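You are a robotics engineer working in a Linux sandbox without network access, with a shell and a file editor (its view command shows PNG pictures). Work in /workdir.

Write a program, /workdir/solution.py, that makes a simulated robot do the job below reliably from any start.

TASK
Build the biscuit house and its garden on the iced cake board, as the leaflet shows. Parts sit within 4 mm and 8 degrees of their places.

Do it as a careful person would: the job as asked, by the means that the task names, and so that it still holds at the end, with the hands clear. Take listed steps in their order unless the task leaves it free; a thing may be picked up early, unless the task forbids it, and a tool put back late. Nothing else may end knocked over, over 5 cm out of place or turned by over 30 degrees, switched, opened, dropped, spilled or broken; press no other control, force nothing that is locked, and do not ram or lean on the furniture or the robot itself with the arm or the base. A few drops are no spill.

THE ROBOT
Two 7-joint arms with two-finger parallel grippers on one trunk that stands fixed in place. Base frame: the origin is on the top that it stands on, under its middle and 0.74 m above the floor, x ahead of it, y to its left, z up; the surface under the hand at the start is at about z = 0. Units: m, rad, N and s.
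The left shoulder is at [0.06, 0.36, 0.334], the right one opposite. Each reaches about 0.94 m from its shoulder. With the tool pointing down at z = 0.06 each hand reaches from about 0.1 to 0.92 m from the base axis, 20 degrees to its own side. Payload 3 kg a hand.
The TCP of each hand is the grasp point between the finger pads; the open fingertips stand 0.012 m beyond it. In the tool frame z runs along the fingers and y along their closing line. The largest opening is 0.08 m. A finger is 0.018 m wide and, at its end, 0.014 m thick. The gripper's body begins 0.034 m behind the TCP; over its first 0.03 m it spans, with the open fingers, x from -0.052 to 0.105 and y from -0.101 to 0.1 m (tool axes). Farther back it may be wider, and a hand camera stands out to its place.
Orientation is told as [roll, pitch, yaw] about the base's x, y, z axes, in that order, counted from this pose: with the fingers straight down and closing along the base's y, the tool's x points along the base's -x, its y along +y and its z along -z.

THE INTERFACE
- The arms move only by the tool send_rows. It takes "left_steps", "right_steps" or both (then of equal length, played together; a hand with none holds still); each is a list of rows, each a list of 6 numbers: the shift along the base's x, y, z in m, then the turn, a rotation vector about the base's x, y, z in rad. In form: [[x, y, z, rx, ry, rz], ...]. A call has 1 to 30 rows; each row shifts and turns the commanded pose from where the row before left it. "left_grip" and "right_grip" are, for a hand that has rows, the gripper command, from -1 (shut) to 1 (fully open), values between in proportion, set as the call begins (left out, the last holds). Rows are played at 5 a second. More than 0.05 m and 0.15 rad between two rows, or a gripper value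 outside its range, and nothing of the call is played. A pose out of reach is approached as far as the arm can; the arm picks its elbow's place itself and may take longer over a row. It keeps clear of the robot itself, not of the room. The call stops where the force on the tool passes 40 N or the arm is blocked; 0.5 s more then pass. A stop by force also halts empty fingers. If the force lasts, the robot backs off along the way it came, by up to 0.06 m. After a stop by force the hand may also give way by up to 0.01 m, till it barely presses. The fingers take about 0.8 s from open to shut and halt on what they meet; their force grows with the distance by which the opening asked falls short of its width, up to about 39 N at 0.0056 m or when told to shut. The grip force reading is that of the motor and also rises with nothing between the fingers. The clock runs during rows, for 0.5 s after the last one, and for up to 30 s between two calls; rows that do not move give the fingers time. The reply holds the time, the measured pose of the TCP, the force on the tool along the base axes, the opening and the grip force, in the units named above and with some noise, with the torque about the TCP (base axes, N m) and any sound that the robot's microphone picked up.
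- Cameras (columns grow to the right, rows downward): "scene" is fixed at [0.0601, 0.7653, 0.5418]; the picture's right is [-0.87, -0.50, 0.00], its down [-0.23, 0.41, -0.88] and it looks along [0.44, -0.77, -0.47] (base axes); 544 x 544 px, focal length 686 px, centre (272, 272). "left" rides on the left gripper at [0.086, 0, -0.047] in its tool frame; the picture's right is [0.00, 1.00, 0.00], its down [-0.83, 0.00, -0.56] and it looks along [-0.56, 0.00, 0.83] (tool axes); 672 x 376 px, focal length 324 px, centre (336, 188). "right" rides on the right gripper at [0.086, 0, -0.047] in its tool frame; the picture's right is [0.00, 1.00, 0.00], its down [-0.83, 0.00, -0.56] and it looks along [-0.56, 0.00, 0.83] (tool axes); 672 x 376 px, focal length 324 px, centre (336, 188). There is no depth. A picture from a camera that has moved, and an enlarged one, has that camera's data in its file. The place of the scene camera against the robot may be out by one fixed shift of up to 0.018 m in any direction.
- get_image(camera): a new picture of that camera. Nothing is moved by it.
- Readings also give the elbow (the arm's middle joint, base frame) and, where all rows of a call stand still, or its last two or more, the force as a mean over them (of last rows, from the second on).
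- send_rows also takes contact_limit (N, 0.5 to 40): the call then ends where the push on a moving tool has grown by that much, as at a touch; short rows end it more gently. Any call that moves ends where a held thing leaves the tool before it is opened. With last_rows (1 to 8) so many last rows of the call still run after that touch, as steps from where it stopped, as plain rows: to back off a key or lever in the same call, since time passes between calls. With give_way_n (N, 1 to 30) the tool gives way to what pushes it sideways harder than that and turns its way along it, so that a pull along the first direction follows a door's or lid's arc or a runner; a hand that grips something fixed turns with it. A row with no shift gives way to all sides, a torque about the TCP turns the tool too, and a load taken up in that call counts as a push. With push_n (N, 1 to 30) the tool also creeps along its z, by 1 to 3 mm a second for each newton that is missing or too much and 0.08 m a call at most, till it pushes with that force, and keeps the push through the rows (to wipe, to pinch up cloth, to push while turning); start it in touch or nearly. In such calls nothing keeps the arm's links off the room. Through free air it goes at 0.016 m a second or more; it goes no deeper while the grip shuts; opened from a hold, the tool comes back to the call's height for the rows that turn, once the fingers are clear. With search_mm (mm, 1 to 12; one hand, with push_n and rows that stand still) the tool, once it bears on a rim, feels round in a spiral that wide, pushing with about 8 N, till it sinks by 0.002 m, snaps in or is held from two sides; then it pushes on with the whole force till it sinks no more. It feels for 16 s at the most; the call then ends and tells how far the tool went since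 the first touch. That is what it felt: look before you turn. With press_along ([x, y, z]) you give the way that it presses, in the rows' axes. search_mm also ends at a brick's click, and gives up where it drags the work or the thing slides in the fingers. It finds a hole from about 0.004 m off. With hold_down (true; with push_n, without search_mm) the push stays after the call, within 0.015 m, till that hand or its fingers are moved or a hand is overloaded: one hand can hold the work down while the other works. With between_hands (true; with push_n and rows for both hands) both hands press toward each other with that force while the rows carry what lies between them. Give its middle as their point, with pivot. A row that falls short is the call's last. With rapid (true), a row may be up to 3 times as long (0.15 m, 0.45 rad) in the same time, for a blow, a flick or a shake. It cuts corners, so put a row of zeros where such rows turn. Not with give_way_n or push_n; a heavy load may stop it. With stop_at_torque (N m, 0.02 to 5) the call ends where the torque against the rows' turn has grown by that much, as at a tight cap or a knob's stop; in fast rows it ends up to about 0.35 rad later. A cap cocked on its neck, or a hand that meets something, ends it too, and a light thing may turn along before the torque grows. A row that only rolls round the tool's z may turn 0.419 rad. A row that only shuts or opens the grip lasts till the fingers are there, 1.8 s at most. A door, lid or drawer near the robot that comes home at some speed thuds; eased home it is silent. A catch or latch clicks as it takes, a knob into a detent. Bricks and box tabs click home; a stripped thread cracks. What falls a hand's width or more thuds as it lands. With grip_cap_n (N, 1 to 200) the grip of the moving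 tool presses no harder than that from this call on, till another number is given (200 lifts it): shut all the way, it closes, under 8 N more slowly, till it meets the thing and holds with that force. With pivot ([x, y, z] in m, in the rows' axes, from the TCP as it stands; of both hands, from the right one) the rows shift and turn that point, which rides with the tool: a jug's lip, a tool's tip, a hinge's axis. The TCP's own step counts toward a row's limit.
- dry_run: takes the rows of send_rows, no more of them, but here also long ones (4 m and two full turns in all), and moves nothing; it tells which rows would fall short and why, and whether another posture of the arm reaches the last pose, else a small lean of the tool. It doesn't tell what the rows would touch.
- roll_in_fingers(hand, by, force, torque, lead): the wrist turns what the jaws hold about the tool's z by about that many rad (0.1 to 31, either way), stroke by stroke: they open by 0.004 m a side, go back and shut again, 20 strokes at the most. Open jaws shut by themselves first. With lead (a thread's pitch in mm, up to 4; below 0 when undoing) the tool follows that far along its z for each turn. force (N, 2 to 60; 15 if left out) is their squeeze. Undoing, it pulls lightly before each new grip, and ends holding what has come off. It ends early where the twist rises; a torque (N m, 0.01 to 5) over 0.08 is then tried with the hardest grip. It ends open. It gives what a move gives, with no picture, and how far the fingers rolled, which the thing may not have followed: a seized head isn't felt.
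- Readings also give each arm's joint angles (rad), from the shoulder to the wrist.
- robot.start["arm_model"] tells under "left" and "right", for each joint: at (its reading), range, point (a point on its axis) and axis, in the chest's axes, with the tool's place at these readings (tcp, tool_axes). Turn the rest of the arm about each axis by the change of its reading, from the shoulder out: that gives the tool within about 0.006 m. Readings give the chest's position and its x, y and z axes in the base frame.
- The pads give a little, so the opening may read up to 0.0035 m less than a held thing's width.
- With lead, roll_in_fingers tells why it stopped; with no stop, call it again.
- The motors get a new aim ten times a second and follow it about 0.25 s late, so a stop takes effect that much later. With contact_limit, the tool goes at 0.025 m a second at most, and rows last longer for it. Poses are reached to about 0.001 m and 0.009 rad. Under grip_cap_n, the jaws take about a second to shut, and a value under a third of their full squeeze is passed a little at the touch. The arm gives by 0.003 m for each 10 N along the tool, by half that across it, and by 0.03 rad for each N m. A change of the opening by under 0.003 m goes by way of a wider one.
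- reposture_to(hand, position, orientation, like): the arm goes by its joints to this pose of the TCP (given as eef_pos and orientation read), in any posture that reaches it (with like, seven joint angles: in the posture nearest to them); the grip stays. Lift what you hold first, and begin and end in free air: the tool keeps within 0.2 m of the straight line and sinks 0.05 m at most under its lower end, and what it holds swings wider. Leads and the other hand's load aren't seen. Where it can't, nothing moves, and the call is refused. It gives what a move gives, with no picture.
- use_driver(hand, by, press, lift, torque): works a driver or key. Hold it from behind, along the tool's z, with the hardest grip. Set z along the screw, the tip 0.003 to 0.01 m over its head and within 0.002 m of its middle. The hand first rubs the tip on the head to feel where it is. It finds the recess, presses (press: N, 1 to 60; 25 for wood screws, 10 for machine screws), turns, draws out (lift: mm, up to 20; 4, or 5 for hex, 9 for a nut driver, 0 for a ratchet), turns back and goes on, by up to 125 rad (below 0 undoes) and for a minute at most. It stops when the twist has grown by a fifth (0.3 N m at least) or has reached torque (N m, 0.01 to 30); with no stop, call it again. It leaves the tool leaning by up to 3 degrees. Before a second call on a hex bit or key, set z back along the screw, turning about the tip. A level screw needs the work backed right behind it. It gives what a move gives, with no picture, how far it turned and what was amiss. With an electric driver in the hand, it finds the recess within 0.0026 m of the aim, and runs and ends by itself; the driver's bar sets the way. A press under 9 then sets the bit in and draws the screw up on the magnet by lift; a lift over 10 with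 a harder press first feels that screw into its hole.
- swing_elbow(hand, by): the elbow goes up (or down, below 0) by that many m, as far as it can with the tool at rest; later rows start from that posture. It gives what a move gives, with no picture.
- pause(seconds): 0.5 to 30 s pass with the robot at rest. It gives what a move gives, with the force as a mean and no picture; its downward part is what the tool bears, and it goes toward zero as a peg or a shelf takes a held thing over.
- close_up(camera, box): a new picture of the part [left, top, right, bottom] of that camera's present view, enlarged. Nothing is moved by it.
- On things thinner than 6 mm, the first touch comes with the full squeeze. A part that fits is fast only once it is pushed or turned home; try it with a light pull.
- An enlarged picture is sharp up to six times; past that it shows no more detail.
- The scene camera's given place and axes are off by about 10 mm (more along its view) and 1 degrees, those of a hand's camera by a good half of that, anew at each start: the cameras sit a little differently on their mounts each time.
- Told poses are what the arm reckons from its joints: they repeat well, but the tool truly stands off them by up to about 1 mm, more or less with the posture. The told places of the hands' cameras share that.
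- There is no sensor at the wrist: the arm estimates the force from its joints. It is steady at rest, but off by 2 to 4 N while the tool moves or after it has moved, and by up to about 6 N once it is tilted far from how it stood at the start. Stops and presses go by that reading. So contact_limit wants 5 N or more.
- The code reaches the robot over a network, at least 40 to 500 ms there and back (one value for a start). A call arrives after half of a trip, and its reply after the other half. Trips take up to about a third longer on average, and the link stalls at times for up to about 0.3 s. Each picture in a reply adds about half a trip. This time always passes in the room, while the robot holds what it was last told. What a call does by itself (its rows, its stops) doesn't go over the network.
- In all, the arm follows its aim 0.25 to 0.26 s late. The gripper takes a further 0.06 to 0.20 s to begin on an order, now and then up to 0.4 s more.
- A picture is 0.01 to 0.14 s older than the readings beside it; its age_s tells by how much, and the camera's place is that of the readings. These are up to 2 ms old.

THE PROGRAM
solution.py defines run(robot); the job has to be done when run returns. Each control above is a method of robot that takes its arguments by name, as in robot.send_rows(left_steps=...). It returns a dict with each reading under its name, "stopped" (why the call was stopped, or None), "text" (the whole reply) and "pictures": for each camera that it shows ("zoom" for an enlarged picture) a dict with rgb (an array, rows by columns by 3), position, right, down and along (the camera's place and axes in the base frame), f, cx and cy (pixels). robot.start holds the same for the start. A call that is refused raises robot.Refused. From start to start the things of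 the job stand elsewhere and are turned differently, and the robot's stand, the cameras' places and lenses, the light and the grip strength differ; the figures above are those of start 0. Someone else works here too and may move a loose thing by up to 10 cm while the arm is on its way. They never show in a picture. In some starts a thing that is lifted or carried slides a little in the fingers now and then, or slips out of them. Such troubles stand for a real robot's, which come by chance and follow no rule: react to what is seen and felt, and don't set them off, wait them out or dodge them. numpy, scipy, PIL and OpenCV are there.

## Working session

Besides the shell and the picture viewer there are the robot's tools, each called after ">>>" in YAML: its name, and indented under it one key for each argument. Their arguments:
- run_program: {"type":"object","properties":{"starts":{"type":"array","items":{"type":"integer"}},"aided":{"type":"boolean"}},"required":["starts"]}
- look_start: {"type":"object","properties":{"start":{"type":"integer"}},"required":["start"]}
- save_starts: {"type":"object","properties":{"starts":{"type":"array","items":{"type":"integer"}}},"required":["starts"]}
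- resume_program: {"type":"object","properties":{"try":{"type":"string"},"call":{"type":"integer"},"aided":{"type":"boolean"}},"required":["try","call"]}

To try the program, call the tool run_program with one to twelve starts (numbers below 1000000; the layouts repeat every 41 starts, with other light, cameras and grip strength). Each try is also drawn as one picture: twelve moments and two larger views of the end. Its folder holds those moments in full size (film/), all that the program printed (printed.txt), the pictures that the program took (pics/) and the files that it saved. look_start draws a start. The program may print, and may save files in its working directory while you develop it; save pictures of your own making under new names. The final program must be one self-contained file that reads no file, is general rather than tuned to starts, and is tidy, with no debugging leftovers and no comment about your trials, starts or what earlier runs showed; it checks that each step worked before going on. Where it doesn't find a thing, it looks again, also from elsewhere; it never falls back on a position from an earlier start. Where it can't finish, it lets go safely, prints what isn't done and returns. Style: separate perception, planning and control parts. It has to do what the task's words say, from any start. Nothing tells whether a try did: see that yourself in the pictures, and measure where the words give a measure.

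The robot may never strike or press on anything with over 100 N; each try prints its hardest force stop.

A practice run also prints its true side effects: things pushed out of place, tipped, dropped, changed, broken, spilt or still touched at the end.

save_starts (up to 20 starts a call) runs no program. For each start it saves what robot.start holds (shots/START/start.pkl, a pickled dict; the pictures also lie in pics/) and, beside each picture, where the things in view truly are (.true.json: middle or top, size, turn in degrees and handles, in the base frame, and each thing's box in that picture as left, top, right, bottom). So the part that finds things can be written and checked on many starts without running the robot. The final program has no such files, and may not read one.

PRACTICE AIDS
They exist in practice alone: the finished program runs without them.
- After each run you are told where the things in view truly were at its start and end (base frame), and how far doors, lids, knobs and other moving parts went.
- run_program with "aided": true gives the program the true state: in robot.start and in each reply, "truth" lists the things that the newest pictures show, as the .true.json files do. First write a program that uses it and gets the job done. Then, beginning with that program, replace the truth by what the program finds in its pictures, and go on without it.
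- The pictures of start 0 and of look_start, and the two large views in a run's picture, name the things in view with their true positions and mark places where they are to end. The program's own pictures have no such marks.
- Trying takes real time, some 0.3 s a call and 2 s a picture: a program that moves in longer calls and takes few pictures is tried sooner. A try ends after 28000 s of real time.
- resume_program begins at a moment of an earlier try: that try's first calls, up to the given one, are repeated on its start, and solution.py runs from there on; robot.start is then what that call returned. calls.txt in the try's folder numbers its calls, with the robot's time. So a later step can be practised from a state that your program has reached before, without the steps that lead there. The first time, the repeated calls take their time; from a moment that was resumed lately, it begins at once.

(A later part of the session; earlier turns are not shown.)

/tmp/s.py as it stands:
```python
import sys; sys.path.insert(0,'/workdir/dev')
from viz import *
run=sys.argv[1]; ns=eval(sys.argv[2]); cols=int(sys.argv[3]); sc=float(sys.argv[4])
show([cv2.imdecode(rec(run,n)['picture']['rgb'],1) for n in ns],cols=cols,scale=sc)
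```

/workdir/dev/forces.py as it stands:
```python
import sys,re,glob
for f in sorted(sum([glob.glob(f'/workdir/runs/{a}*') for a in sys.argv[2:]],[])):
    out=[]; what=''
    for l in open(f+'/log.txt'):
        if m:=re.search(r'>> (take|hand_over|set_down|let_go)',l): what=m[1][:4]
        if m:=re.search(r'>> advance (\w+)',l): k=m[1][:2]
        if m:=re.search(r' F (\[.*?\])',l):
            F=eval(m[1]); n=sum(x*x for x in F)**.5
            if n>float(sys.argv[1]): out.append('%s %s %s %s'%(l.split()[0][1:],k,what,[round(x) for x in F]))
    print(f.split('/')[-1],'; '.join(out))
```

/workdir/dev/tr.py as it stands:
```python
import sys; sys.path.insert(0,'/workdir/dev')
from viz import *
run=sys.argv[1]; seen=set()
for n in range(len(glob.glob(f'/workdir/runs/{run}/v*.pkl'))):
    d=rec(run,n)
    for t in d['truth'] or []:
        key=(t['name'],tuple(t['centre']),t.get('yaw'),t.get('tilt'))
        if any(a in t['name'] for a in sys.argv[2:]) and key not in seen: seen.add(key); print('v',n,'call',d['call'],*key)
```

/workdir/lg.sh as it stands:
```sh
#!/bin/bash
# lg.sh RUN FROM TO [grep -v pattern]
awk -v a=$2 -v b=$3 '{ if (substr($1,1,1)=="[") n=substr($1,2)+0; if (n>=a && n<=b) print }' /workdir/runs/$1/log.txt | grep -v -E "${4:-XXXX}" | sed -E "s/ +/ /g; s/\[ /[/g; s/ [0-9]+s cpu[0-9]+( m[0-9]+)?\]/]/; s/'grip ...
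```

>>> run_program:
  starts: [53,56,58,60,61,63,64]
  aided: true

```text
start 53: the program ran to its end; ended at 1269 s after 584 calls; force stops 0; side effects: none; picture: runs/026_start53/film.png
truly, at the start (base frame, m): biscuit wall middle [0.24, 0.285, 0.039], turned -90.0 degrees; biscuit roof middle [0.332, 0.285, 0.045], turned -90.0 degrees; biscuit gable middle [0.424, 0.285, 0.06], turned -90.0 degrees; biscuit fence middle [0.36, -0.24, 0.027], turned -90.0 degrees; short tree half middle [0.415, -0.24, 0.034], turned -90.0 degrees; tall tree half middle [0.47, -0.24, 0.048], turned -90.0 degrees; biscuit wall middle [0.286, 0.285, 0.039], turned -90.0 degrees; biscuit roof middle [0.378, 0.285, 0.045], turned -90.0 degrees; biscuit gable middle [0.47, 0.285, 0.06], turned -90.0 degrees; biscuit fence middle [0.36, -0.345, 0.027], turned -90.0 degrees; short tree half middle [0.415, -0.345, 0.034], turned -90.0 degrees; tall tree half middle [0.47, -0.345, 0.048], turned -90.0 degrees; biscuit door middle [0.305, -0.24, 0.032], turned -90.0 degrees; biscuit chimney middle [0.533, -0.131, 0.021], turned -93.0 degrees; yellow gumdrop middle [0.35, -0.424, 0.01], turned 41.0 degrees; purple gumdrop middle [0.201, -0.149, 0.01], turned 24.0 degrees
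truly, at the end (base frame, m): biscuit wall middle [0.389, 0.096, 0.052], turned -180.0 degrees; biscuit roof middle [0.389, 0.025, 0.101], turned 0.0 degrees; biscuit gable middle [0.434, 0.055, 0.073], turned 90.0 degrees; biscuit fence middle [0.256, 0.11, 0.04], turned -90.0 degrees; short tree half middle [0.423, -0.07, 0.047], turned -89.0 degrees; tall tree half middle [0.423, -0.07, 0.061], turned -1.0 degrees; biscuit wall middle [0.39, 0.015, 0.052], turned -180.0 degrees; biscuit roof middle [0.389, 0.085, 0.101], turned 0.0 degrees; biscuit gable middle [0.345, 0.055, 0.073], turned -90.0 degrees; biscuit fence middle [0.257, 0.0, 0.04], turned 90.0 degrees; short tree half middle [0.35, -0.12, 0.047], turned -89.0 degrees; tall tree half middle [0.351, -0.12, 0.061], turned 180.0 degrees; biscuit door middle [0.326, 0.055, 0.045], turned 91.0 degrees; biscuit chimney middle [0.389, 0.055, 0.138], turned -90.0 degrees; yellow gumdrop middle [0.321, -0.046, 0.033], turned -171.0 degrees; purple gumdrop middle [0.269, -0.082, 0.033], turned -49.0 degrees
At the orange gumdrop: the orange gumdrop is not where it was.
The house and its garden are built.
calls 548 views 145 clock 1268.5 cpu 137 MB 596

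start 56: the program ran to its end; ended at 1820 s after 812 calls; force stops 0; side effects: none; picture: runs/026_start56/film.png
truly, at the start (base frame, m): biscuit wall middle [0.24, 0.285, 0.039], turned -90.0 degrees; biscuit roof middle [0.332, 0.285, 0.045], turned -90.0 degrees; biscuit gable middle [0.424, 0.285, 0.06], turned -90.0 degrees; biscuit fence middle [0.36, -0.24, 0.027], turned -90.0 degrees; short tree half middle [0.415, -0.24, 0.034], turned -90.0 degrees; tall tree half middle [0.47, -0.24, 0.048], turned -90.0 degrees; biscuit wall middle [0.286, 0.285, 0.039], turned -90.0 degrees; biscuit roof middle [0.378, 0.285, 0.045], turned -90.0 degrees; biscuit gable middle [0.47, 0.285, 0.06], turned -90.0 degrees; biscuit fence middle [0.36, -0.345, 0.027], turned -90.0 degrees; short tree half middle [0.415, -0.345, 0.034], turned -90.0 degrees; tall tree half middle [0.47, -0.345, 0.048], turned -90.0 degrees; biscuit door middle [0.305, -0.24, 0.032], turned -90.0 degrees; biscuit chimney middle [0.475, -0.401, 0.031], turned -9.0 degrees; yellow gumdrop middle [0.183, -0.303, 0.01], turned 161.0 degrees; purple gumdrop middle [0.187, 0.034, 0.01], turned 113.0 degrees
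truly, at the end (base frame, m): biscuit wall middle [0.39, 0.095, 0.052], turned -180.0 degrees; biscuit roof middle [0.391, 0.024, 0.102], turned 0.0 degrees; biscuit gable middle [0.346, 0.054, 0.073], turned 90.0 degrees; biscuit fence middle [0.257, 0.109, 0.04], turned -90.0 degrees; short tree half middle [0.424, -0.071, 0.047], turned 90.0 degrees; tall tree half middle [0.423, -0.07, 0.061], turned 0.0 degrees; biscuit wall middle [0.39, 0.015, 0.052], turned 180.0 degrees; biscuit roof middle [0.39, 0.084, 0.101], turned 0.0 degrees; biscuit gable middle [0.435, 0.054, 0.073], turned -90.0 degrees; biscuit fence middle [0.258, 0.0, 0.04], turned 90.0 degrees; short tree half middle [0.35, -0.121, 0.047], turned -89.0 degrees; tall tree half middle [0.35, -0.121, 0.061], turned 180.0 degrees; biscuit door middle [0.326, 0.055, 0.045], turned 90.0 degrees; biscuit chimney middle [0.391, 0.054, 0.138], turned 90.0 degrees; yellow gumdrop middle [0.32, -0.046, 0.033], turned -46.0 degrees; purple gumdrop middle [0.271, -0.084, 0.033], turned 38.0 degrees
The house and its garden are built.
calls 759 views 183 clock 1819.7 cpu 396 MB 472

start 58: the program ran to its end; ended at 1416 s after 690 calls; force stops 0; side effects: none; picture: runs/026_start58/film.png
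truly, at the start (base frame, m): biscuit wall middle [0.24, 0.085, 0.039], turned -90.0 degrees; biscuit roof middle [0.332, 0.085, 0.045], turned -90.0 degrees; biscuit gable middle [0.424, 0.085, 0.06], turned -90.0 degrees; biscuit fence middle [0.36, -0.44, 0.027], turned -90.0 degrees; short tree half middle [0.415, -0.44, 0.034], turned -90.0 degrees; tall tree half middle [0.47, -0.44, 0.048], turned -90.0 degrees; biscuit wall middle [0.286, 0.085, 0.039], turned -90.0 degrees; biscuit roof middle [0.378, 0.085, 0.045], turned -90.0 degrees; biscuit gable middle [0.47, 0.085, 0.06], turned -90.0 degrees; biscuit fence middle [0.36, -0.545, 0.027], turned -90.0 degrees; short tree half middle [0.415, -0.545, 0.034], turned -90.0 degrees; tall tree half middle [0.47, -0.545, 0.048], turned -90.0 degrees; biscuit door middle [0.305, -0.44, 0.032], turned -90.0 degrees; biscuit chimney middle [0.323, -0.581, 0.031], turned -46.0 degrees; purple gumdrop middle [0.201, -0.499, 0.01], turned -7.0 degrees; biscuit house leaflet middle [0.615, 0.002, 0.133], turned -88.0 degrees
truly, at the end (base frame, m): biscuit wall middle [0.392, -0.104, 0.052], turned -180.0 degrees; biscuit roof middle [0.392, -0.113, 0.102], turned -180.0 degrees; biscuit gable middle [0.349, -0.144, 0.073], turned -90.0 degrees; biscuit fence middle [0.259, -0.09, 0.04], turned -90.0 degrees; short tree half middle [0.425, -0.269, 0.047], turned -90.0 degrees; tall tree half middle [0.353, -0.319, 0.061], turned -179.0 degrees; biscuit wall middle [0.392, -0.184, 0.052], turned -179.0 degrees; biscuit roof middle [0.392, -0.174, 0.102], turned 0.0 degrees; biscuit gable middle [0.437, -0.143, 0.073], turned -89.0 degrees; biscuit fence middle [0.26, -0.2, 0.04], turned 90.0 degrees; short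 tree half middle [0.353, -0.319, 0.047], turned -89.0 degrees; tall tree half middle [0.426, -0.27, 0.061], turned 0.0 degrees; biscuit door middle [0.328, -0.145, 0.045], turned 91.0 degrees; biscuit chimney middle [0.39, -0.143, 0.138], turned 90.0 degrees; yellow gumdrop middle [0.321, -0.243, 0.033], turned -38.0 degrees; purple gumdrop middle [0.273, -0.282, 0.033], turned 168.0 degrees
At the door: it has slid in the fingers.
The house and its garden are built.
calls 650 views 161 clock 1416.4 cpu 212 MB 507

start 60: the program ran to its end; ended at 887 s after 314 calls; force stops 0; side effects: none; picture: runs/026_start60/film.png
truly, at the start (base frame, m): biscuit wall middle [0.24, 0.085, 0.039], turned -90.0 degrees; biscuit roof middle [0.332, 0.085, 0.045], turned -90.0 degrees; biscuit gable middle [0.424, 0.085, 0.06], turned -90.0 degrees; biscuit fence middle [0.36, -0.44, 0.027], turned -90.0 degrees; short tree half middle [0.415, -0.44, 0.034], turned -90.0 degrees; tall tree half middle [0.47, -0.44, 0.048], turned -90.0 degrees; biscuit wall middle [0.286, 0.085, 0.039], turned -90.0 degrees; biscuit roof middle [0.378, 0.085, 0.045], turned -90.0 degrees; biscuit gable middle [0.47, 0.085, 0.06], turned -90.0 degrees; biscuit fence middle [0.36, -0.545, 0.027], turned -90.0 degrees; short tree half middle [0.415, -0.545, 0.034], turned -90.0 degrees; tall tree half middle [0.47, -0.545, 0.048], turned -90.0 degrees; biscuit door middle [0.305, -0.44, 0.032], turned -90.0 degrees; biscuit chimney middle [0.151, -0.268, 0.021], turned 93.0 degrees; biscuit house leaflet middle [0.625, 0.004, 0.133], turned -89.0 degrees; blue bottle middle [0.85, -0.33, 0.434], turned 90.0 degrees
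truly, at the end (base frame, m): biscuit wall middle [0.389, -0.186, 0.052], turned -180.0 degrees; biscuit roof middle [0.39, -0.115, 0.101], turned -180.0 degrees; biscuit gable middle [0.433, -0.145, 0.073], turned -90.0 degrees; biscuit fence middle [0.36, -0.44, 0.027], turned -90.0 degrees; short tree half middle [0.415, -0.44, 0.034], turned -90.0 degrees; tall tree half middle [0.47, -0.44, 0.048], turned -90.0 degrees; biscuit wall middle [0.39, -0.106, 0.052], turned -180.0 degrees; biscuit roof middle [0.39, -0.175, 0.101], turned 0.0 degrees; biscuit gable middle [0.346, -0.145, 0.073], turned -90.0 degrees; biscuit fence middle [0.36, -0.545, 0.027], turned -90.0 degrees; short tree half middle [0.415, -0.545, 0.034], turned -90.0 degrees; tall tree half middle [0.47, -0.545, 0.048], turned -90.0 degrees; biscuit door middle [0.326, -0.146, 0.045], turned 90.0 degrees; biscuit chimney middle [0.277, -0.263, 0.038], turned 100.0 degrees; yellow gumdrop middle [0.383, -0.627, 0.01], turned 73.0 degrees; orange gumdrop middle [0.287, -0.397, 0.02], turned 135.0 degrees
At the chimney: the left arm did not arrive: stopped (left hand): the held thing left the tool; the commanded pose is now the measured one.
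At the chimney: it slipped out of the fingers.
At the chimney: no chimney can be brought to its place.
At the chimney: no chimney can be brought to its place.
At the chimney: no chimney can be brought to its place.
At the chimney: no chimney can be brought to its place.
At the chimney: no chimney can be brought to its place.
At the chimney: no chimney can be brought to its place.
At the chimney: no chimney can be brought to its place.
At the chimney: no chimney can be brought to its place.
Stopped: too many tries have failed.
Not in its place: chimney, short tree half, short tree half, tall tree half, tall tree half, fence, fence, orange gumdrop, purple gumdrop, yellow gumdrop.
calls 298 views 87 clock 886.9 cpu 435 MB 589

start 61: the program ran to its end; ended at 1057 s after 534 calls; force stops 0; side effects: none; picture: runs/026_start61/film.png
truly, at the start (base frame, m): biscuit wall middle [0.24, 0.285, 0.039], turned -90.0 degrees; biscuit roof middle [0.332, 0.285, 0.045], turned -90.0 degrees; biscuit gable middle [0.424, 0.285, 0.06], turned -90.0 degrees; biscuit fence middle [0.36, -0.24, 0.027], turned -90.0 degrees; short tree half middle [0.415, -0.24, 0.034], turned -90.0 degrees; tall tree half middle [0.47, -0.24, 0.048], turned -90.0 degrees; biscuit wall middle [0.286, 0.285, 0.039], turned -90.0 degrees; biscuit roof middle [0.378, 0.285, 0.045], turned -90.0 degrees; biscuit gable middle [0.47, 0.285, 0.06], turned -90.0 degrees; biscuit fence middle [0.36, -0.345, 0.027], turned -90.0 degrees; short tree half middle [0.415, -0.345, 0.034], turned -90.0 degrees; tall tree half middle [0.47, -0.345, 0.048], turned -90.0 degrees; biscuit door middle [0.305, -0.24, 0.032], turned -90.0 degrees; biscuit chimney middle [0.533, -0.158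, 0.021], turned 110.0 degrees; yellow gumdrop middle [0.295, -0.287, 0.02], turned 92.0 degrees; purple gumdrop middle [0.181, -0.277, 0.01], turned -127.0 degrees
truly, at the end (base frame, m): biscuit wall middle [0.39, 0.095, 0.052], turned -180.0 degrees; biscuit roof middle [0.39, 0.025, 0.102], turned 0.0 degrees; biscuit gable middle [0.434, 0.055, 0.073], turned 90.0 degrees; biscuit fence middle [0.257, 0.11, 0.04], turned -90.0 degrees; short tree half middle [0.423, -0.07, 0.047], turned 91.0 degrees; tall tree half middle [0.35, -0.121, 0.061], turned 180.0 degrees; biscuit wall middle [0.39, 0.015, 0.052], turned -180.0 degrees; biscuit roof middle [0.391, 0.085, 0.102], turned -180.0 degrees; biscuit gable middle [0.346, 0.055, 0.073], turned -90.0 degrees; biscuit fence middle [0.257, 0.0, 0.04], turned 90.0 degrees; short tree half middle [0.35, -0.12, 0.047], turned -89.0 degrees; tall tree half middle [0.423, -0.071, 0.061], turned 1.0 degrees; biscuit door middle [0.326, 0.055, 0.045], turned 90.0 degrees; biscuit chimney middle [0.39, 0.055, 0.138], turned 90.0 degrees; yellow gumdrop middle [0.321, -0.044, 0.033], turned 0.0 degrees; purple gumdrop middle [0.271, -0.083, 0.033], turned -159.0 degrees
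The house and its garden are built.
calls 499 views 126 clock 1056.8 cpu 107 MB 573

start 63: the program ran to its end; ended at 1443 s after 660 calls; force stops 0; side effects: none; picture: runs/026_start63/film.png
truly, at the start (base frame, m): biscuit wall middle [0.24, 0.285, 0.039], turned -90.0 degrees; biscuit roof middle [0.332, 0.285, 0.045], turned -90.0 degrees; biscuit gable middle [0.424, 0.285, 0.06], turned -90.0 degrees; biscuit fence middle [0.36, -0.24, 0.027], turned -90.0 degrees; short tree half middle [0.415, -0.24, 0.034], turned -90.0 degrees; tall tree half middle [0.47, -0.24, 0.048], turned -90.0 degrees; biscuit wall middle [0.286, 0.285, 0.039], turned -90.0 degrees; biscuit roof middle [0.378, 0.285, 0.045], turned -90.0 degrees; biscuit gable middle [0.47, 0.285, 0.06], turned -90.0 degrees; biscuit fence middle [0.36, -0.345, 0.027], turned -90.0 degrees; short tree half middle [0.415, -0.345, 0.034], turned -90.0 degrees; tall tree half middle [0.47, -0.345, 0.048], turned -90.0 degrees; biscuit door middle [0.305, -0.24, 0.032], turned -90.0 degrees; biscuit chimney middle [0.211, -0.363, 0.025], turned -12.0 degrees; yellow gumdrop middle [0.171, -0.294, 0.01], turned -125.0 degrees; purple gumdrop middle [0.55, -0.174, 0.01], turned -109.0 degrees
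truly, at the end (base frame, m): biscuit wall middle [0.391, 0.095, 0.052], turned -180.0 degrees; biscuit roof middle [0.39, 0.025, 0.101], turned 0.0 degrees; biscuit gable middle [0.346, 0.055, 0.073], turned 90.0 degrees; biscuit fence middle [0.258, 0.109, 0.04], turned -90.0 degrees; short tree half middle [0.423, -0.071, 0.047], turned 90.0 degrees; tall tree half middle [0.423, -0.07, 0.061], turned 179.0 degrees; biscuit wall middle [0.391, 0.015, 0.052], turned 180.0 degrees; biscuit roof middle [0.39, 0.085, 0.101], turned -180.0 degrees; biscuit gable middle [0.434, 0.055, 0.073], turned -90.0 degrees; biscuit fence middle [0.257, 0.0, 0.04], turned 90.0 degrees; short tree half middle [0.351, -0.121, 0.047], turned -90.0 degrees; tall tree half middle [0.351, -0.12, 0.061], turned 180.0 degrees; biscuit door middle [0.327, 0.054, 0.045], turned 90.0 degrees; biscuit chimney middle [0.389, 0.055, 0.138], turned 90.0 degrees; yellow gumdrop middle [0.32, -0.045, 0.033], turned -114.0 degrees; purple gumdrop middle [0.271, -0.083, 0.033], turned -179.0 degrees
At the orange gumdrop: it slipped out of the fingers.
The house and its garden are built.
calls 618 views 160 clock 1442.9 cpu 168 MB 567

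start 64: the program ran to its end; ended at 1172 s after 561 calls; force stops 0; side effects: none; picture: runs/026_start64/film.png
truly, at the start (base frame, m): biscuit wall middle [0.24, 0.285, 0.039], turned -90.0 degrees; biscuit roof middle [0.332, 0.285, 0.045], turned -90.0 degrees; biscuit gable middle [0.424, 0.285, 0.06], turned -90.0 degrees; biscuit fence middle [0.36, -0.24, 0.027], turned -90.0 degrees; short tree half middle [0.415, -0.24, 0.034], turned -90.0 degrees; tall tree half middle [0.47, -0.24, 0.048], turned -90.0 degrees; biscuit wall middle [0.286, 0.285, 0.039], turned -90.0 degrees; biscuit roof middle [0.378, 0.285, 0.045], turned -90.0 degrees; biscuit gable middle [0.47, 0.285, 0.06], turned -90.0 degrees; biscuit fence middle [0.36, -0.345, 0.027], turned -90.0 degrees; short tree half middle [0.415, -0.345, 0.034], turned -90.0 degrees; tall tree half middle [0.47, -0.345, 0.048], turned -90.0 degrees; biscuit door middle [0.305, -0.24, 0.032], turned -90.0 degrees; biscuit chimney middle [0.142, -0.226, 0.021], turned 89.0 degrees; yellow gumdrop middle [0.204, -0.128, 0.01], turned 32.0 degrees; purple gumdrop middle [0.153, 0.028, 0.01], turned 116.0 degrees
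truly, at the end (base frame, m): biscuit wall middle [0.39, 0.095, 0.052], turned -179.0 degrees; biscuit roof middle [0.39, 0.025, 0.101], turned 0.0 degrees; biscuit gable middle [0.346, 0.055, 0.073], turned 90.0 degrees; biscuit fence middle [0.257, 0.109, 0.04], turned -90.0 degrees; short tree half middle [0.423, -0.07, 0.047], turned 90.0 degrees; tall tree half middle [0.423, -0.071, 0.061], turned -1.0 degrees; biscuit wall middle [0.39, 0.015, 0.052], turned -179.0 degrees; biscuit roof middle [0.389, 0.085, 0.101], turned 0.0 degrees; biscuit gable middle [0.434, 0.055, 0.073], turned -90.0 degrees; biscuit fence middle [0.257, -0.001, 0.04], turned 91.0 degrees; short tree half middle [0.35, -0.12, 0.047], turned -89.0 degrees; tall tree half middle [0.35, -0.121, 0.061], turned 179.0 degrees; biscuit door middle [0.326, 0.054, 0.045], turned 91.0 degrees; biscuit chimney middle [0.389, 0.055, 0.138], turned 90.0 degrees; yellow gumdrop middle [0.321, -0.044, 0.033], turned 135.0 degrees; purple gumdrop middle [0.271, -0.084, 0.033], turned 132.0 degrees
The house and its garden are built.
calls 527 views 139 clock 1171.9 cpu 132 MB 523
```

```bash
cd /workdir; python dev/tr.py 026_start58 board tray; python dev/tr.py 026_start60 chimney | tail -8; python dev/forces.py 9 026; ./lg.sh 026_start60 215 300 "repost\|view" 150 | head -60
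```

```text
v 2 call 6 iced cake board (0.355, -0.204, 0.021) -90.0 0
v 0 call 2 biscuit chimney (0.151, -0.268, 0.021) 93.0 0
v 67 call 242 biscuit chimney (0.277, -0.263, 0.038) 100.0 86
026_start53 
026_start56 
026_start58 
026_start60 
026_start61 
026_start63 
026_start64 
[215] repost left [0.96 1.23 0.19 0.65 0.2 1.66 -2.37] dq 0.02 [-0.5 -1.1 1.3] w 0.0126 {'head pan, tilt': [-0.319, 1.056]}
[216] repost left [1.01 0.9 0.23 1.25 0.25 1.34 -2.32] dq 0.02 [-0.6 -0.6 0.9] w 0.0126 {'head pan, tilt': [-0.319, 1.056]}
[217] view 62 left f 906 eye [0.354 -0.324 0.121] along [-0.88 0.23 -0.42]
[218] repost left [0.51 0.63 0.74 1.9 0.02 0.68 -1.4 ] dq 0.01 [-0. -0.5 0.6] w 0.0126 {'head pan, tilt': [-0.319, 1.056]}
[219] repost left [0.02 0.36 1.23 2.56 -0.19 0.03 -0.5 ] dq 0.01 [-0.3 -0.1 0.6] w 0.0126 {'head pan, tilt': [-0.319, 1.056]}
[220] repost left [0.43 0.46 0.79 2.53 -0.18 -0.15 -0.55] dq 0.01 [0.4 0.1 0.3] w 0.0126 {'head pan, tilt': [-0.319, 1.056]}
[221] view 63 left f 877 eye [0.207 -0.064 0.121] along [-0.23 -0.88 -0.42]
[221] fit_resting chimney [151.5 -267.9 -0.4] [-0.1 0. 95.7] sup 0.93 n 221 rough 0.32 doubt 0.63
[222] repost left [0.9 0.32 0.37 2.01 0.22 0.79 -1.52] dq 0.03 [-0.6 -0.3 1. ] w 0.0126 {'head pan, tilt': [-0.319, 1.056]}
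[223] repost left [0.92 0.44 0.35 2.04 0.2 0.65 -1.54] dq 0.04 [-0.3 -0.5 0.7] w 0.0126 {'head pan, tilt': [-0.319, 1.056]}
[224] view 64 left f 891 eye [0.306 -0.181 0.173] along [-0.66 -0.39 -0.64]
[224] fit_resting chimney [151.9 -267.8 -0.3] [-0.4 -0.1 94.3] sup 0.95 n 331 rough 0.32 doubt 0.53
[225] repost left [0.49 -0.3 0.2 2.24 0.09 1.1 -0.71] dq 0.01 [-0.1 0.2 1.2] w 0.0126 {'head pan, tilt': [-0.319, 1.056]}
[226] repost left [0.1 -1.05 0. 2.45 0. 1.55 0.1 ] dq 0.00 [-0.7 0.1 0.4] w 0.0126 {'head pan, tilt': [-0.319, 1.056]}
[227] repost right [-0.88 -1.23 -0.56 2.85 -0.33 1.67 -2.34] dq 0.02 [0.6 0.3 0.1] w 0.0126 {'head pan, tilt': [-0.319, 1.056]}
[228] view 65 right f 1474 eye [0.052 -0.645 0.346] along [0.2 0.74 -0.65]
[228] fit_resting chimney [151.6 -268.3 -0.6] [-0.3 -0. 94.8] sup 0.92 n 424 rough 0.36 doubt 0.47
[228] >> take left [151.6 -268.3 -0.6] [0.3 0. -85.2] grip [0. 4. 45.] tool [-0. -31. -168.] q [0.8 0.8 0.5 1.8 0.2 0.7 -1.9]
[229] rows left 4 [0. 0. 0. 0. 0. 0.] {cap: 15, 'left_grip': 0.35} -> [0.3156, 0.3343, 0.5228] [-0.019, -0.192, 0.002] F [-0.1, -1.1, 0.8] w 0.0538 0.
[229] >> come_to left [158.3 -267.2 42.6] [-0. -31. -168.] goal [151.7 -268.6 -0.6] [0.3 0. -78.2]
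[230] repost right [0.1 -1.05 0. 2.45 0. 1.55 0.1 ] dq 0.01 [-0.2 0.8 -0.1] w 0.0126 {'head pan, tilt': [-0.319, 1.056]}
[231] repost left [0.43 -0.17 0.28 2.14 0.13 1.16 -0.91] dq 0.00 [-0.1 -1.2 0.4] w 0.0538 {'head pan, tilt': [-0.319, 1.056]}
[232] repost left [0.76 0.72 0.55 1.83 0.26 0.78 -1.92] dq 0.01 [-0.2 -0.5 0.5] w 0.0538 {'head pan, tilt': [-0.319, 1.056]}
[233] view 66 left f 643 eye [0.289 -0.241 0.098] along [-0.89 -0.19 -0.42]
[234] rows left 30 [-26.3 -5.1 -45.6 0.4 2.6 0.9] {lim: 7} -> [0.1642, -0.2662, 0.0532] [-0.005, -0.545, -2.934] F [0.0, 0.9, 0.6] w 0.0538 0.1 {'head
[235] rows left 7 [-6.1 -1.2 -10.6 0.1 0.6 0.2] {lim: 7} -> [0.1577, -0.2683, 0.0436] [-0.005, -0.545, -2.934] F [0.0, -0.2, 0.3] w 0.0538 0.0 {'head 
[236] rows left 9 [0. 0. 0. 0. 0. 0.] {cap: 12, 'left_grip': -1.0} -> [0.1574, -0.2681, 0.0435] [-0.005, -0.545, -2.934] F [0.0, 0.7, 0.5] w 0.0371 10
[237] rows left 8 [1.1 1.2 38.7 -1.9 -6.4 0.7] -> [0.1582, -0.2661, 0.0815] [0.0, -0.536, -2.936] F [-0.7, 0.4, -0.3] w 0.0371 11.4 {'head pan, tilt':
[237] >> come_to left [384.2 -144.1 160.6] [-0. -32. 0.] goal [389.9 -145. 116.2] [0. 0. 90.1]
[238] repost left [0.69 0.7 0.53 1.67 0.23 0.98 -1.94] dq 0.01 [0.5 -0.2 0.6] w 0.0347 {'head pan, tilt': [-0.319, 1.056]}
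[239] repost left [1.43 -0. -0.14 2.24 -0.72 0.87 1.76] dq 3.68 [-7.1 -121.7 -139.1] w 0.0227 {'stopped': 'stopped (left hand): the held thing left th
[239] !! come_to the left arm did not arrive: stopped (left hand): the held thing left the tool; the commanded pose is now the measured one
[239] !! advance the left arm did not arrive: stopped (left hand): the held thing left the tool; the commanded pose is now the measured one
[239] >> advance chimney 1
[239] >> come_to left [384.2 -144.1 160.6] [-0. -32. 0.] goal [389.9 -145. 116.2] [0. 0. 90.1]
[240] !! come_to it slipped out of the fingers
[240] !! advance it slipped out of the fingers
[240] >> advance chimney 1
[240] >> seek 
[241] repost left [0.92 0.14 0.24 2.15 0.27 0.91 1.25] dq 0.01 [-0.1 -0.5 0.7] w 0.0 {'head pan, tilt': [-0.319, 1.056]}
[242] view 67 left f 324 eye [0.181 -0.171 0.309] along [0.33 0.09 -0.94]
[243] repost left [0.92 0.13 0.24 2.25 -0.11 0.52 -2.95] dq 0.11 [-0.2 -0.1 1.2] w 0.0 {'head pan, tilt': [-0.319, 1.056]}
[244] view 68 left f 324 eye [0.33 -0.235 0.309] along [-0.17 0.3 -0.94]
[245] repost left [0.96 0.13 0.21 2.17 -0.37 0.84 -1.47] dq 0.03 [0.3 -0.2 0.6] w 0.0 {'head pan, tilt': [-0.319, 1.056]}
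[246] view 69 left f 324 eye [0.38 -0.12 0.309] along [-0.33 -0.1 -0.94]
[247] repost left [0.99 0.17 0.18 2.07 -0.07 1.15 -0.1 ] dq 0.02 [-0.6 0.1 0.4] w 0.0 {'head pan, tilt': [-0.319, 1.056]}
[248] view 70 left f 324 eye [0.254 -0.046 0.309] along [0.09 -0.33 -0.94]
[248] fit_resting chimney [297.8 -258.4 38.4] [85.2 -5.6 -79.4] sup 0.97 n 154 rough 0.16 doubt 1.32
[248] search chimney [297.8 -258.4 38.4] [85.2 -5.6 -79.4] sup 0.97 n 154 rough 0.16 doubt 1.32
[248] >> review 
[249] repost left [0.84 0.73 0.35 1.55 0.28 1.15 -2.16] dq 0.01 [0.3 -0.6 1.1] w 0.0 {'head pan, tilt': [-0.319, 1.056]}
[250] repost left [0.78 0.93 0.29 1.18 0.22 1.37 -2.22] dq 0.00 [0.4 -0.5 0.2] w 0.0 {'head pan, tilt': [-0.319, 1.056]}
[251] view 71 left f 997 eye [0.489 -0.264 0.14 ] along [-0.91 -0. -0.42]
[252] repost left [0.96 0.6 0.2 1.74 -0.02 0.84 -0.9 ] dq 0.02 [-0.1 -0.6 0.3] w 0.0 {'head pan, tilt': [-0.319, 1.056]}
[253] repost left [1.14 0.26 0.11 2.3 -0.26 0.32 0.43] dq 0.01 [0. -0.5 0.2] w 0.0 {'head pan, tilt': [-0.319, 1.056]}
[254] view 72 left f 962 eye [0.189 -0.108 0.191] along [0.39 -0.66 -0.64]
[254] fit_resting chimney [298.2 -259. 36.1] [86.6 -8.2 -79. ] sup 0.94 n 182 rough 0.27 doubt 0.89
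[254] !! advance no chimney can be brought to its place
[254] >> advance chimney 1
[255] repost left [0.96 0.6 0.2 1.73 -0.03 0.84 -0.89] dq 0.01 [0.1 -0.8 0.7] w 0.0 {'head pan, tilt': [-0.319, 1.056]}
```

```bash
cd /workdir && grep -l "head pan" runs/*/log.txt | tr '\n' ' '; cat dev/fallen.py dev/why.py; python /tmp/s.py 026_start60 "[66,67,71,72]" 2 0.8
```

```text
runs/019_start5/log.txt runs/021_start6/log.txt runs/023_start39/log.txt runs/026_start60/log.txt """collect fallen-plate cases from runs (collect RUN...), and plan their recovery (plan [idx...])"""
import sys,re,time,os; sys.path.insert(0,'/workdir/dev')
from plans import *
import seeks,lib
F='/workdir/dev/fallen.pkl'; C=pickle.load(open(F,'rb')) if os.path.exists(F) else {}
def build(key):
    board,parts=C[key]; b=Builder(Mock(int(key[0].split('start')[1])%41)); W=b.world=World(board); W.parts=[Part(KINDS[a],T) for a,T in parts]; p=W.parts[-1]
    # tidy the rest: earlier parts in their places, later ones in their slots
    idx=max(i for i,pl in enumerate(W.places) if pl.kind is p.kind); free=[pl for pl in W.places if pl.kind is p.kind and not b.sitting(pl,ROUGHLY)] or [W.places[idx]]; pl=min(free,key=lambda q:length(q.middle-p.middle))
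    W.parts=[q for q in W.parts if not q.kind.is_plate and (q.kind is not CHIMNEY or idx<7)]+[Part(q.kind,q.pose) for q in W.places[:idx+1] if q is not pl]+[Part(s.kind,s.pose) for s in W.slots if s.kind not in [q.kind for q in W.places[:idx+1]]]+[p]
    b.confirm=lambda *a:None
    return b,W,p,pl
def solve(b,W,p,pl):
    log=[]; t=time.time()
    for k in range(7):
        plan=b.plan(pl)
        if not plan: log.append('NOPLAN'); break
        q=plan.part; g=replace(plan.grip,tool=inverse(plan.taking.goal)@plan.taking.tool); b.body.held[plan.hand]=q,g; st=b.choose_setting(plan); m=None
        if not st:
            m=handover(b.space(plan.hand),b.space(OTHER[plan.hand],q),q,g,plan.place); b.body.held.clear()
            if not m: log.append('NOHANDOVER'); break
            b.body.held[m[1].hand]=q,m[1].grip; st=b.choose_setting(m[1])
        b.body.held.clear()
        if not st: log.append('NOSET'); break
        q.pose=st.goal; done=q.is_at(pl.pose,WELL)
        log.append('%s%s%s;'%(plan.hand[0],' edge%s lean%d'%((g.tool[:3,3]*1e3).round(),min(angle(g.tool[:3,2],Y),angle(g.tool[:3,2],-Y))/DEGREE+.5) if m else '','' if done else ' %s>%s'%(q.kind.name[:5],st.goal[:2,3].round(2))))
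        if done: break
    return '%.0fs '%(time.time()-t)+' '.join(log)
if __name__=='__main__':
  if sys.argv[1]=='collect':
    for f in sorted(sum([glob.glob(f'/workdir/runs/{a}*') for a in sys.argv[2:]],[])):
        run=f.split('/')[-1]
        for call,vs in seeks.events(run):
            V=[vload(run,n) for n in vs]; W=seeks.world(V[0].d)
            for kind in set(W.missing()):
                if kind.is_plate and (fit:=search(kind,V,W)) and fit.support>.8: C[run,call]=W.board,V[0].d['parts']+[(kind.name,fit.pose)]
    pickle.dump(C,open(F,'wb')); print(len(C))
  else:
    K=list(C)
    for i in eval(sys.argv[2]):
        if i>=len(K): break
        b,W,p,pl=build(K[i]); print(i,p.kind.name[:5],(apply(inverse(W.board),p.middle)*1e3).round(),'tilt %d'%(angle(p.pose[:3,2],Z)/DEGREE),solve(b,W,p,pl),flush=True)
import sys,time; sys.path.insert(0,'/workdir/dev')
from mock import *
import collections
# why do stances fail?
def why(s,tool,widths,wi,wo):
    if angle(tool[:3,2],-Z)>95*DEGREE: return 'tilt'
    if s.hand_room(tool,max(widths))<.6e-3: return 'hand'
    if min(s.hand_room(shifted(tool,sh*w),wd) for sh in (.15,.4,.7,1) for wd,w in zip(widths,(wi,wo)))<.6e-3: return 'handway'
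    P=s.arm.postures(tool)[:8]
    if not len(P): return 'ik'
    (en,a),(ex,b)=(s.arm.approach(P,shifted(tool,w)) for w in (wi,wo))
    if not (a&b).any(): return 'ikway'
    g=s.gaps(np.vstack([en,P,ex]),PALM_BALLS,True)[1]; room=g.min(1).reshape(3,-1).min(0)
    if not (a&b&(room>5e-3)).any(): return 'arm'
    return 'OK'
def report(n,kind,idx,pi=0):
    m=Mock(n); b=Builder(m); W=b.world=true_world(n); done=[]
    for pl in W.places[:idx]:
        ps=[p for p in W.parts if p.kind is pl.kind and p not in done]
        if ps: ps[0].pose=pl.pose; done.append(ps[0])
    pl=W.places[idx]; p=[p for p in W.parts if p.kind is kind and p not in done][pi]; print(n,kind.name,fmt(p.pose))
    for h in HANDS:
        s=b.space(h,p); C=collections.Counter()
        for g in grips(kind):
            rank=['tilt','hand','handway','ik','ikway','arm','OK']
            t=max((why(s,T,(g.width+EASE,g.width),-.065*T[:3,2],Z*(max(kind.sinks,25)+35)*MM) for T in [p.pose@tw@g.tool for tw in kind.twins]),key=rank.index)
            u=max((why(s,T,(g.width,g.width+EASE),Z*(kind.sinks+45)*MM,-.07*T[:3,2]) for T in [shifted(pl.pose@tw@g.tool,.002*Z) for tw in kind.twins]),key=rank.index)
            if 'OK' in (t,u): print('  ',h,(g.tool[:3,3]*1e3).round(),g.tool[:3,2].round(2),'y',g.tool[:3,1].round(),t,u)
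if __name__=='__main__':
    report(5,DOOR,4); report(5,CHIMNEY,7)
def blame(s,T,ways):
    P=s.arm.postures(T)[:8]
    if not len(P): return
    A=[s.arm.approach(P,shifted(T,w)) for w in ways]; ok=A[0][1]&A[1][1]
    if not ok.any(): return
    Q=np.stack([A[0][0],P,A[1][0]],1)[ok]; best=None
    for q in Q:
        c,gp=s.gaps(q,PALM_BALLS,True); i,j=np.unravel_index(gp.argmin(),gp.shape); pt=c[i,j]; d=length(s.other_arm[:,:3]-pt)-s.other_arm[:,3]
        o=dict(trunk=TRUNK.distance(pt[None])[0],other=d.min(),room=s.world.room(pt[None])[0],sup=s.world.supports.distance(pt[None])[0] if j<11 else 9,cloud=s.tree.query(pt)[0] if j<11 else 9)
        k=min(o,key=o.get); r=(round(gp[i,j]*1e3),'stage %d ball %d %s %.0f(%d)'%(i,j,k,o[k]*1e3,d.argmin()),pt.round(2).tolist(),q[1].round(1).tolist())
        best=max(best or r,r)
    return best
def setup(n,kind,idx):
    b=Builder(Mock(n)); W=b.world=true_world(n); done=[]
    for pl in W.places[:idx]:
        ps=[p for p in W.parts if p.kind is pl.kind and p not in done]
        if ps: ps[0].pose=pl.pose; done.append(ps[0])
    return b,W,[p for p in W.parts if p.kind is kind and p not in done][0]
def real(run,view,n):
    import pickle
    d=pickle.load(open(f'/workdir/runs/{run}/v{view:03d}.pkl','rb')); b=Builder(Mock(n)); W=b.world=World(d['board']); K={k.name:k for k,_ in PLACES}
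    W.parts=[Part(K[a],T) for a,T in d['parts']]
    return b,W
```

View /tmp/a.png

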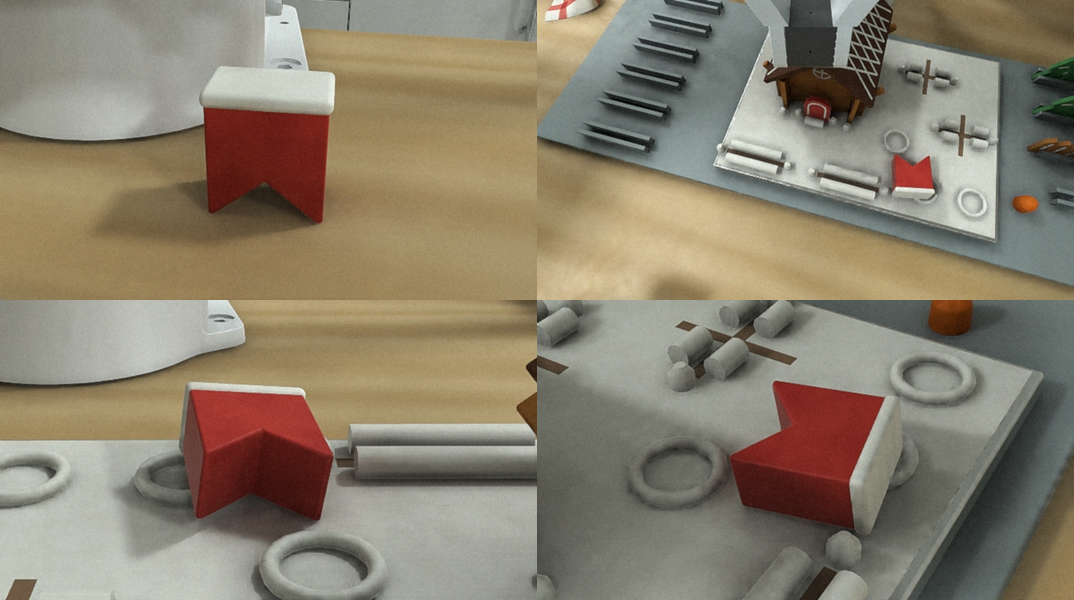

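```bash
cd /workdir && cat dev/loose.py; sed -n 1,60p src/20_robot.py
```

```text
"""plan only the loose parts of some layouts"""
import sys; sys.path.insert(0,'/workdir/dev')
from plans import *
from why import setup
def attempt(b,W,pl,tag):
    b.confirm=lambda *a:None; log=[]; t=time.time()
    for k in range(4):
        plan=b.plan(pl)
        if not plan: log.append('NOPLAN'); break
        q=plan.part; sp=b.space(plan.hand)
        if not sp.route(PARKED,plan.taking.postures[0],b.body.on_tool(plan.hand)): log.append('NOROUTE')
        g=replace(plan.grip,tool=inverse(plan.taking.goal)@plan.taking.tool); b.body.held[plan.hand]=q,g
        try: st=b.choose_setting(plan)
        except Setback as x: log.append(str(x)); break
        b.body.held.clear(); q.pose=st.goal; done=q.is_at(pl.pose,WELL)
        log.append('%s %s %s room %s%s'%(plan.hand[0],e(plan.taking.tool),(g.tool[:3,3]*1e3).round(),np.round(np.array(sp.floor_room(plan.taking.tool,plan.taking.opening))*1e3),'' if done else ' ASIDE%s %s;'%('!'*bool(plan.place),q.kind.name[:3])))
        if done: break
        q.pose=settle(q.kind,st.goal,W)
    print(tag,'%.0fs'%(time.time()-t),*log,flush=True)
if __name__=='__main__':
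  lim=float(sys.argv[1])
  for n in map(int,sys.argv[2:]):
    W=true_world(n)
    for p in W.parts:
        r=length(p.middle[:2]-(.06,-.36))
        if not p.kind.is_plate and (r<lim if lim>0 else r>=-lim):
            idx=[q.kind for q in W.places].index(p.kind); b,W1,p1=setup(n,p.kind,idx); attempt(b,W1,W1.places[idx],'%d %s r=%.0f'%(n,p.kind.name[:7],r*1e3))
# ======================================================================================
# Known sizes: the robot
# ======================================================================================

TOOL_DOWN = np.diag([-1.0, 1.0, -1.0])
CAMERA = pose((0.086, 0, -0.047), turn(-34.2 * DEGREE * Y) @ turn(np.pi / 2 * Z))
PAD = 3 * MM * Z  # the middle of the pads, from the TCP
WIDEST = 0.08
EASY_POSTURE = np.array([0.3, 0, 0, 2.2, 0, 1.1, -0.4])
TRUNK = Boxes([((-250, 70), (-68, 68), (-100, 105)), ((-250, 0), (-45, 45), (0, 600)), ((-250, 0), (-80, 80), (600, 1500))])
PARKED = np.array([0.1, -1.05, 0, 2.45, 0, 1.55, 0.1])
DRUM = (0.104, 0.165)  # radius and height of the room that the robot keeps round the foot of each arm

# The hand behind its fingers: body, flange and wrist; plug; camera stalk; camera.
PALM = [((-21, 21), (-105, 105), (-110, -32)), ((-35, 35), (-35, 35), (-110, -87)), ((-48, 48), (-92, 92), (-155, -105)),
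        ((-52.5, -20), (-17, 17), (-82, -43)),
        ((20, 55), (-9, 9), (-102, -77)), ((55, 85), (-9, 9), (-93, -67)),
        ((74, 97), (-16, 16), (-85, -49)), ((97, 103), (-16, 16), (-78, -52)), ((103, 110), (-16, 16), (-74, -61))]
PALM_BALLS = np.array([(0, y, z, 28) for y in (-84, -56, -28, 0, 28, 56, 84) for z in (-54, -88)]
                      + [(0, y, -130, 48) for y in (-45, 0, 45)]
                      + [(-38, 0, -62, 26), (93, 0, -67, 24), (60, 0, -83, 16), (35, 0, -92, 16)]) * MM


def pointing(yaw, pitch):
    """The tool's axes, from degrees."""
    return turn(Z * yaw * DEGREE) @ turn(Y * pitch * DEGREE) @ TOOL_DOWN


def fingers(opening):
    """The limits of the boxes that make up both fingers; the first four are the pads."""
    steps = [(9, (0, 14.5), (-6, 10)), (7, (0, 14.5), (10, 12)), (9.3, (6, 17.5), (-10, -6)),
             (9.8, (6, 21), (-15, -10)), (10.5, (6, 26.5), (-35, -15))]
    return [((-x, x), side * (np.array(ys) + opening / 2 / MM), zs) for x, ys, zs in steps for side in (-1, 1)]


@lru_cache(maxsize=None)
def hand_skin(opening):
    """Points all over the hand, and by how much its bulk is overstated at each."""
    rounded, sharp = Boxes(PALM[:3]).skin(30 * MM), Boxes(PALM[3:] + fingers(opening)).skin(30 * MM)
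    return np.vstack([rounded, sharp]), np.repeat([5 * MM, 0], [len(rounded), len(sharp)])


def finger_balls(opening):
    return np.array([(0, side * (opening / 2 / MM + y), z, 15) for side in (-1, 1) for y, z in ((7, 2), (16, -20))]) * MM


class Arm:
    """The kinematics and the rough bulk of one arm. Postures are rows of seven joint angles."""

    def __init__(self, start, hand):
        model = start["arm_model"][hand]
        chest = pose(start["chest position"], turn(turn_vector(np.transpose(start["chest axes"]))))
        self.hand, self.zero, self.range = hand, np.array(model["at"]), np.array(model["range"]).T
        self.points = apply(chest, np.array(model["point"]))
        self.axes = unit(np.array(model["axis"])) @ chest[:3, :3].T
        self.tool_at_zero = chest @ pose(model["tcp"], turn(turn_vector(np.transpose(model["tool_axes"]))))
        self.cross = np.array([np.cross(np.eye(3), axis) for axis in self.axes])
        self.links, self.bulk = self._bulk()
        self.offsets = np.zeros(7)  # by how much the joints truly stand off their readings
        self.refused = []  # postures that the robot would not go to
```

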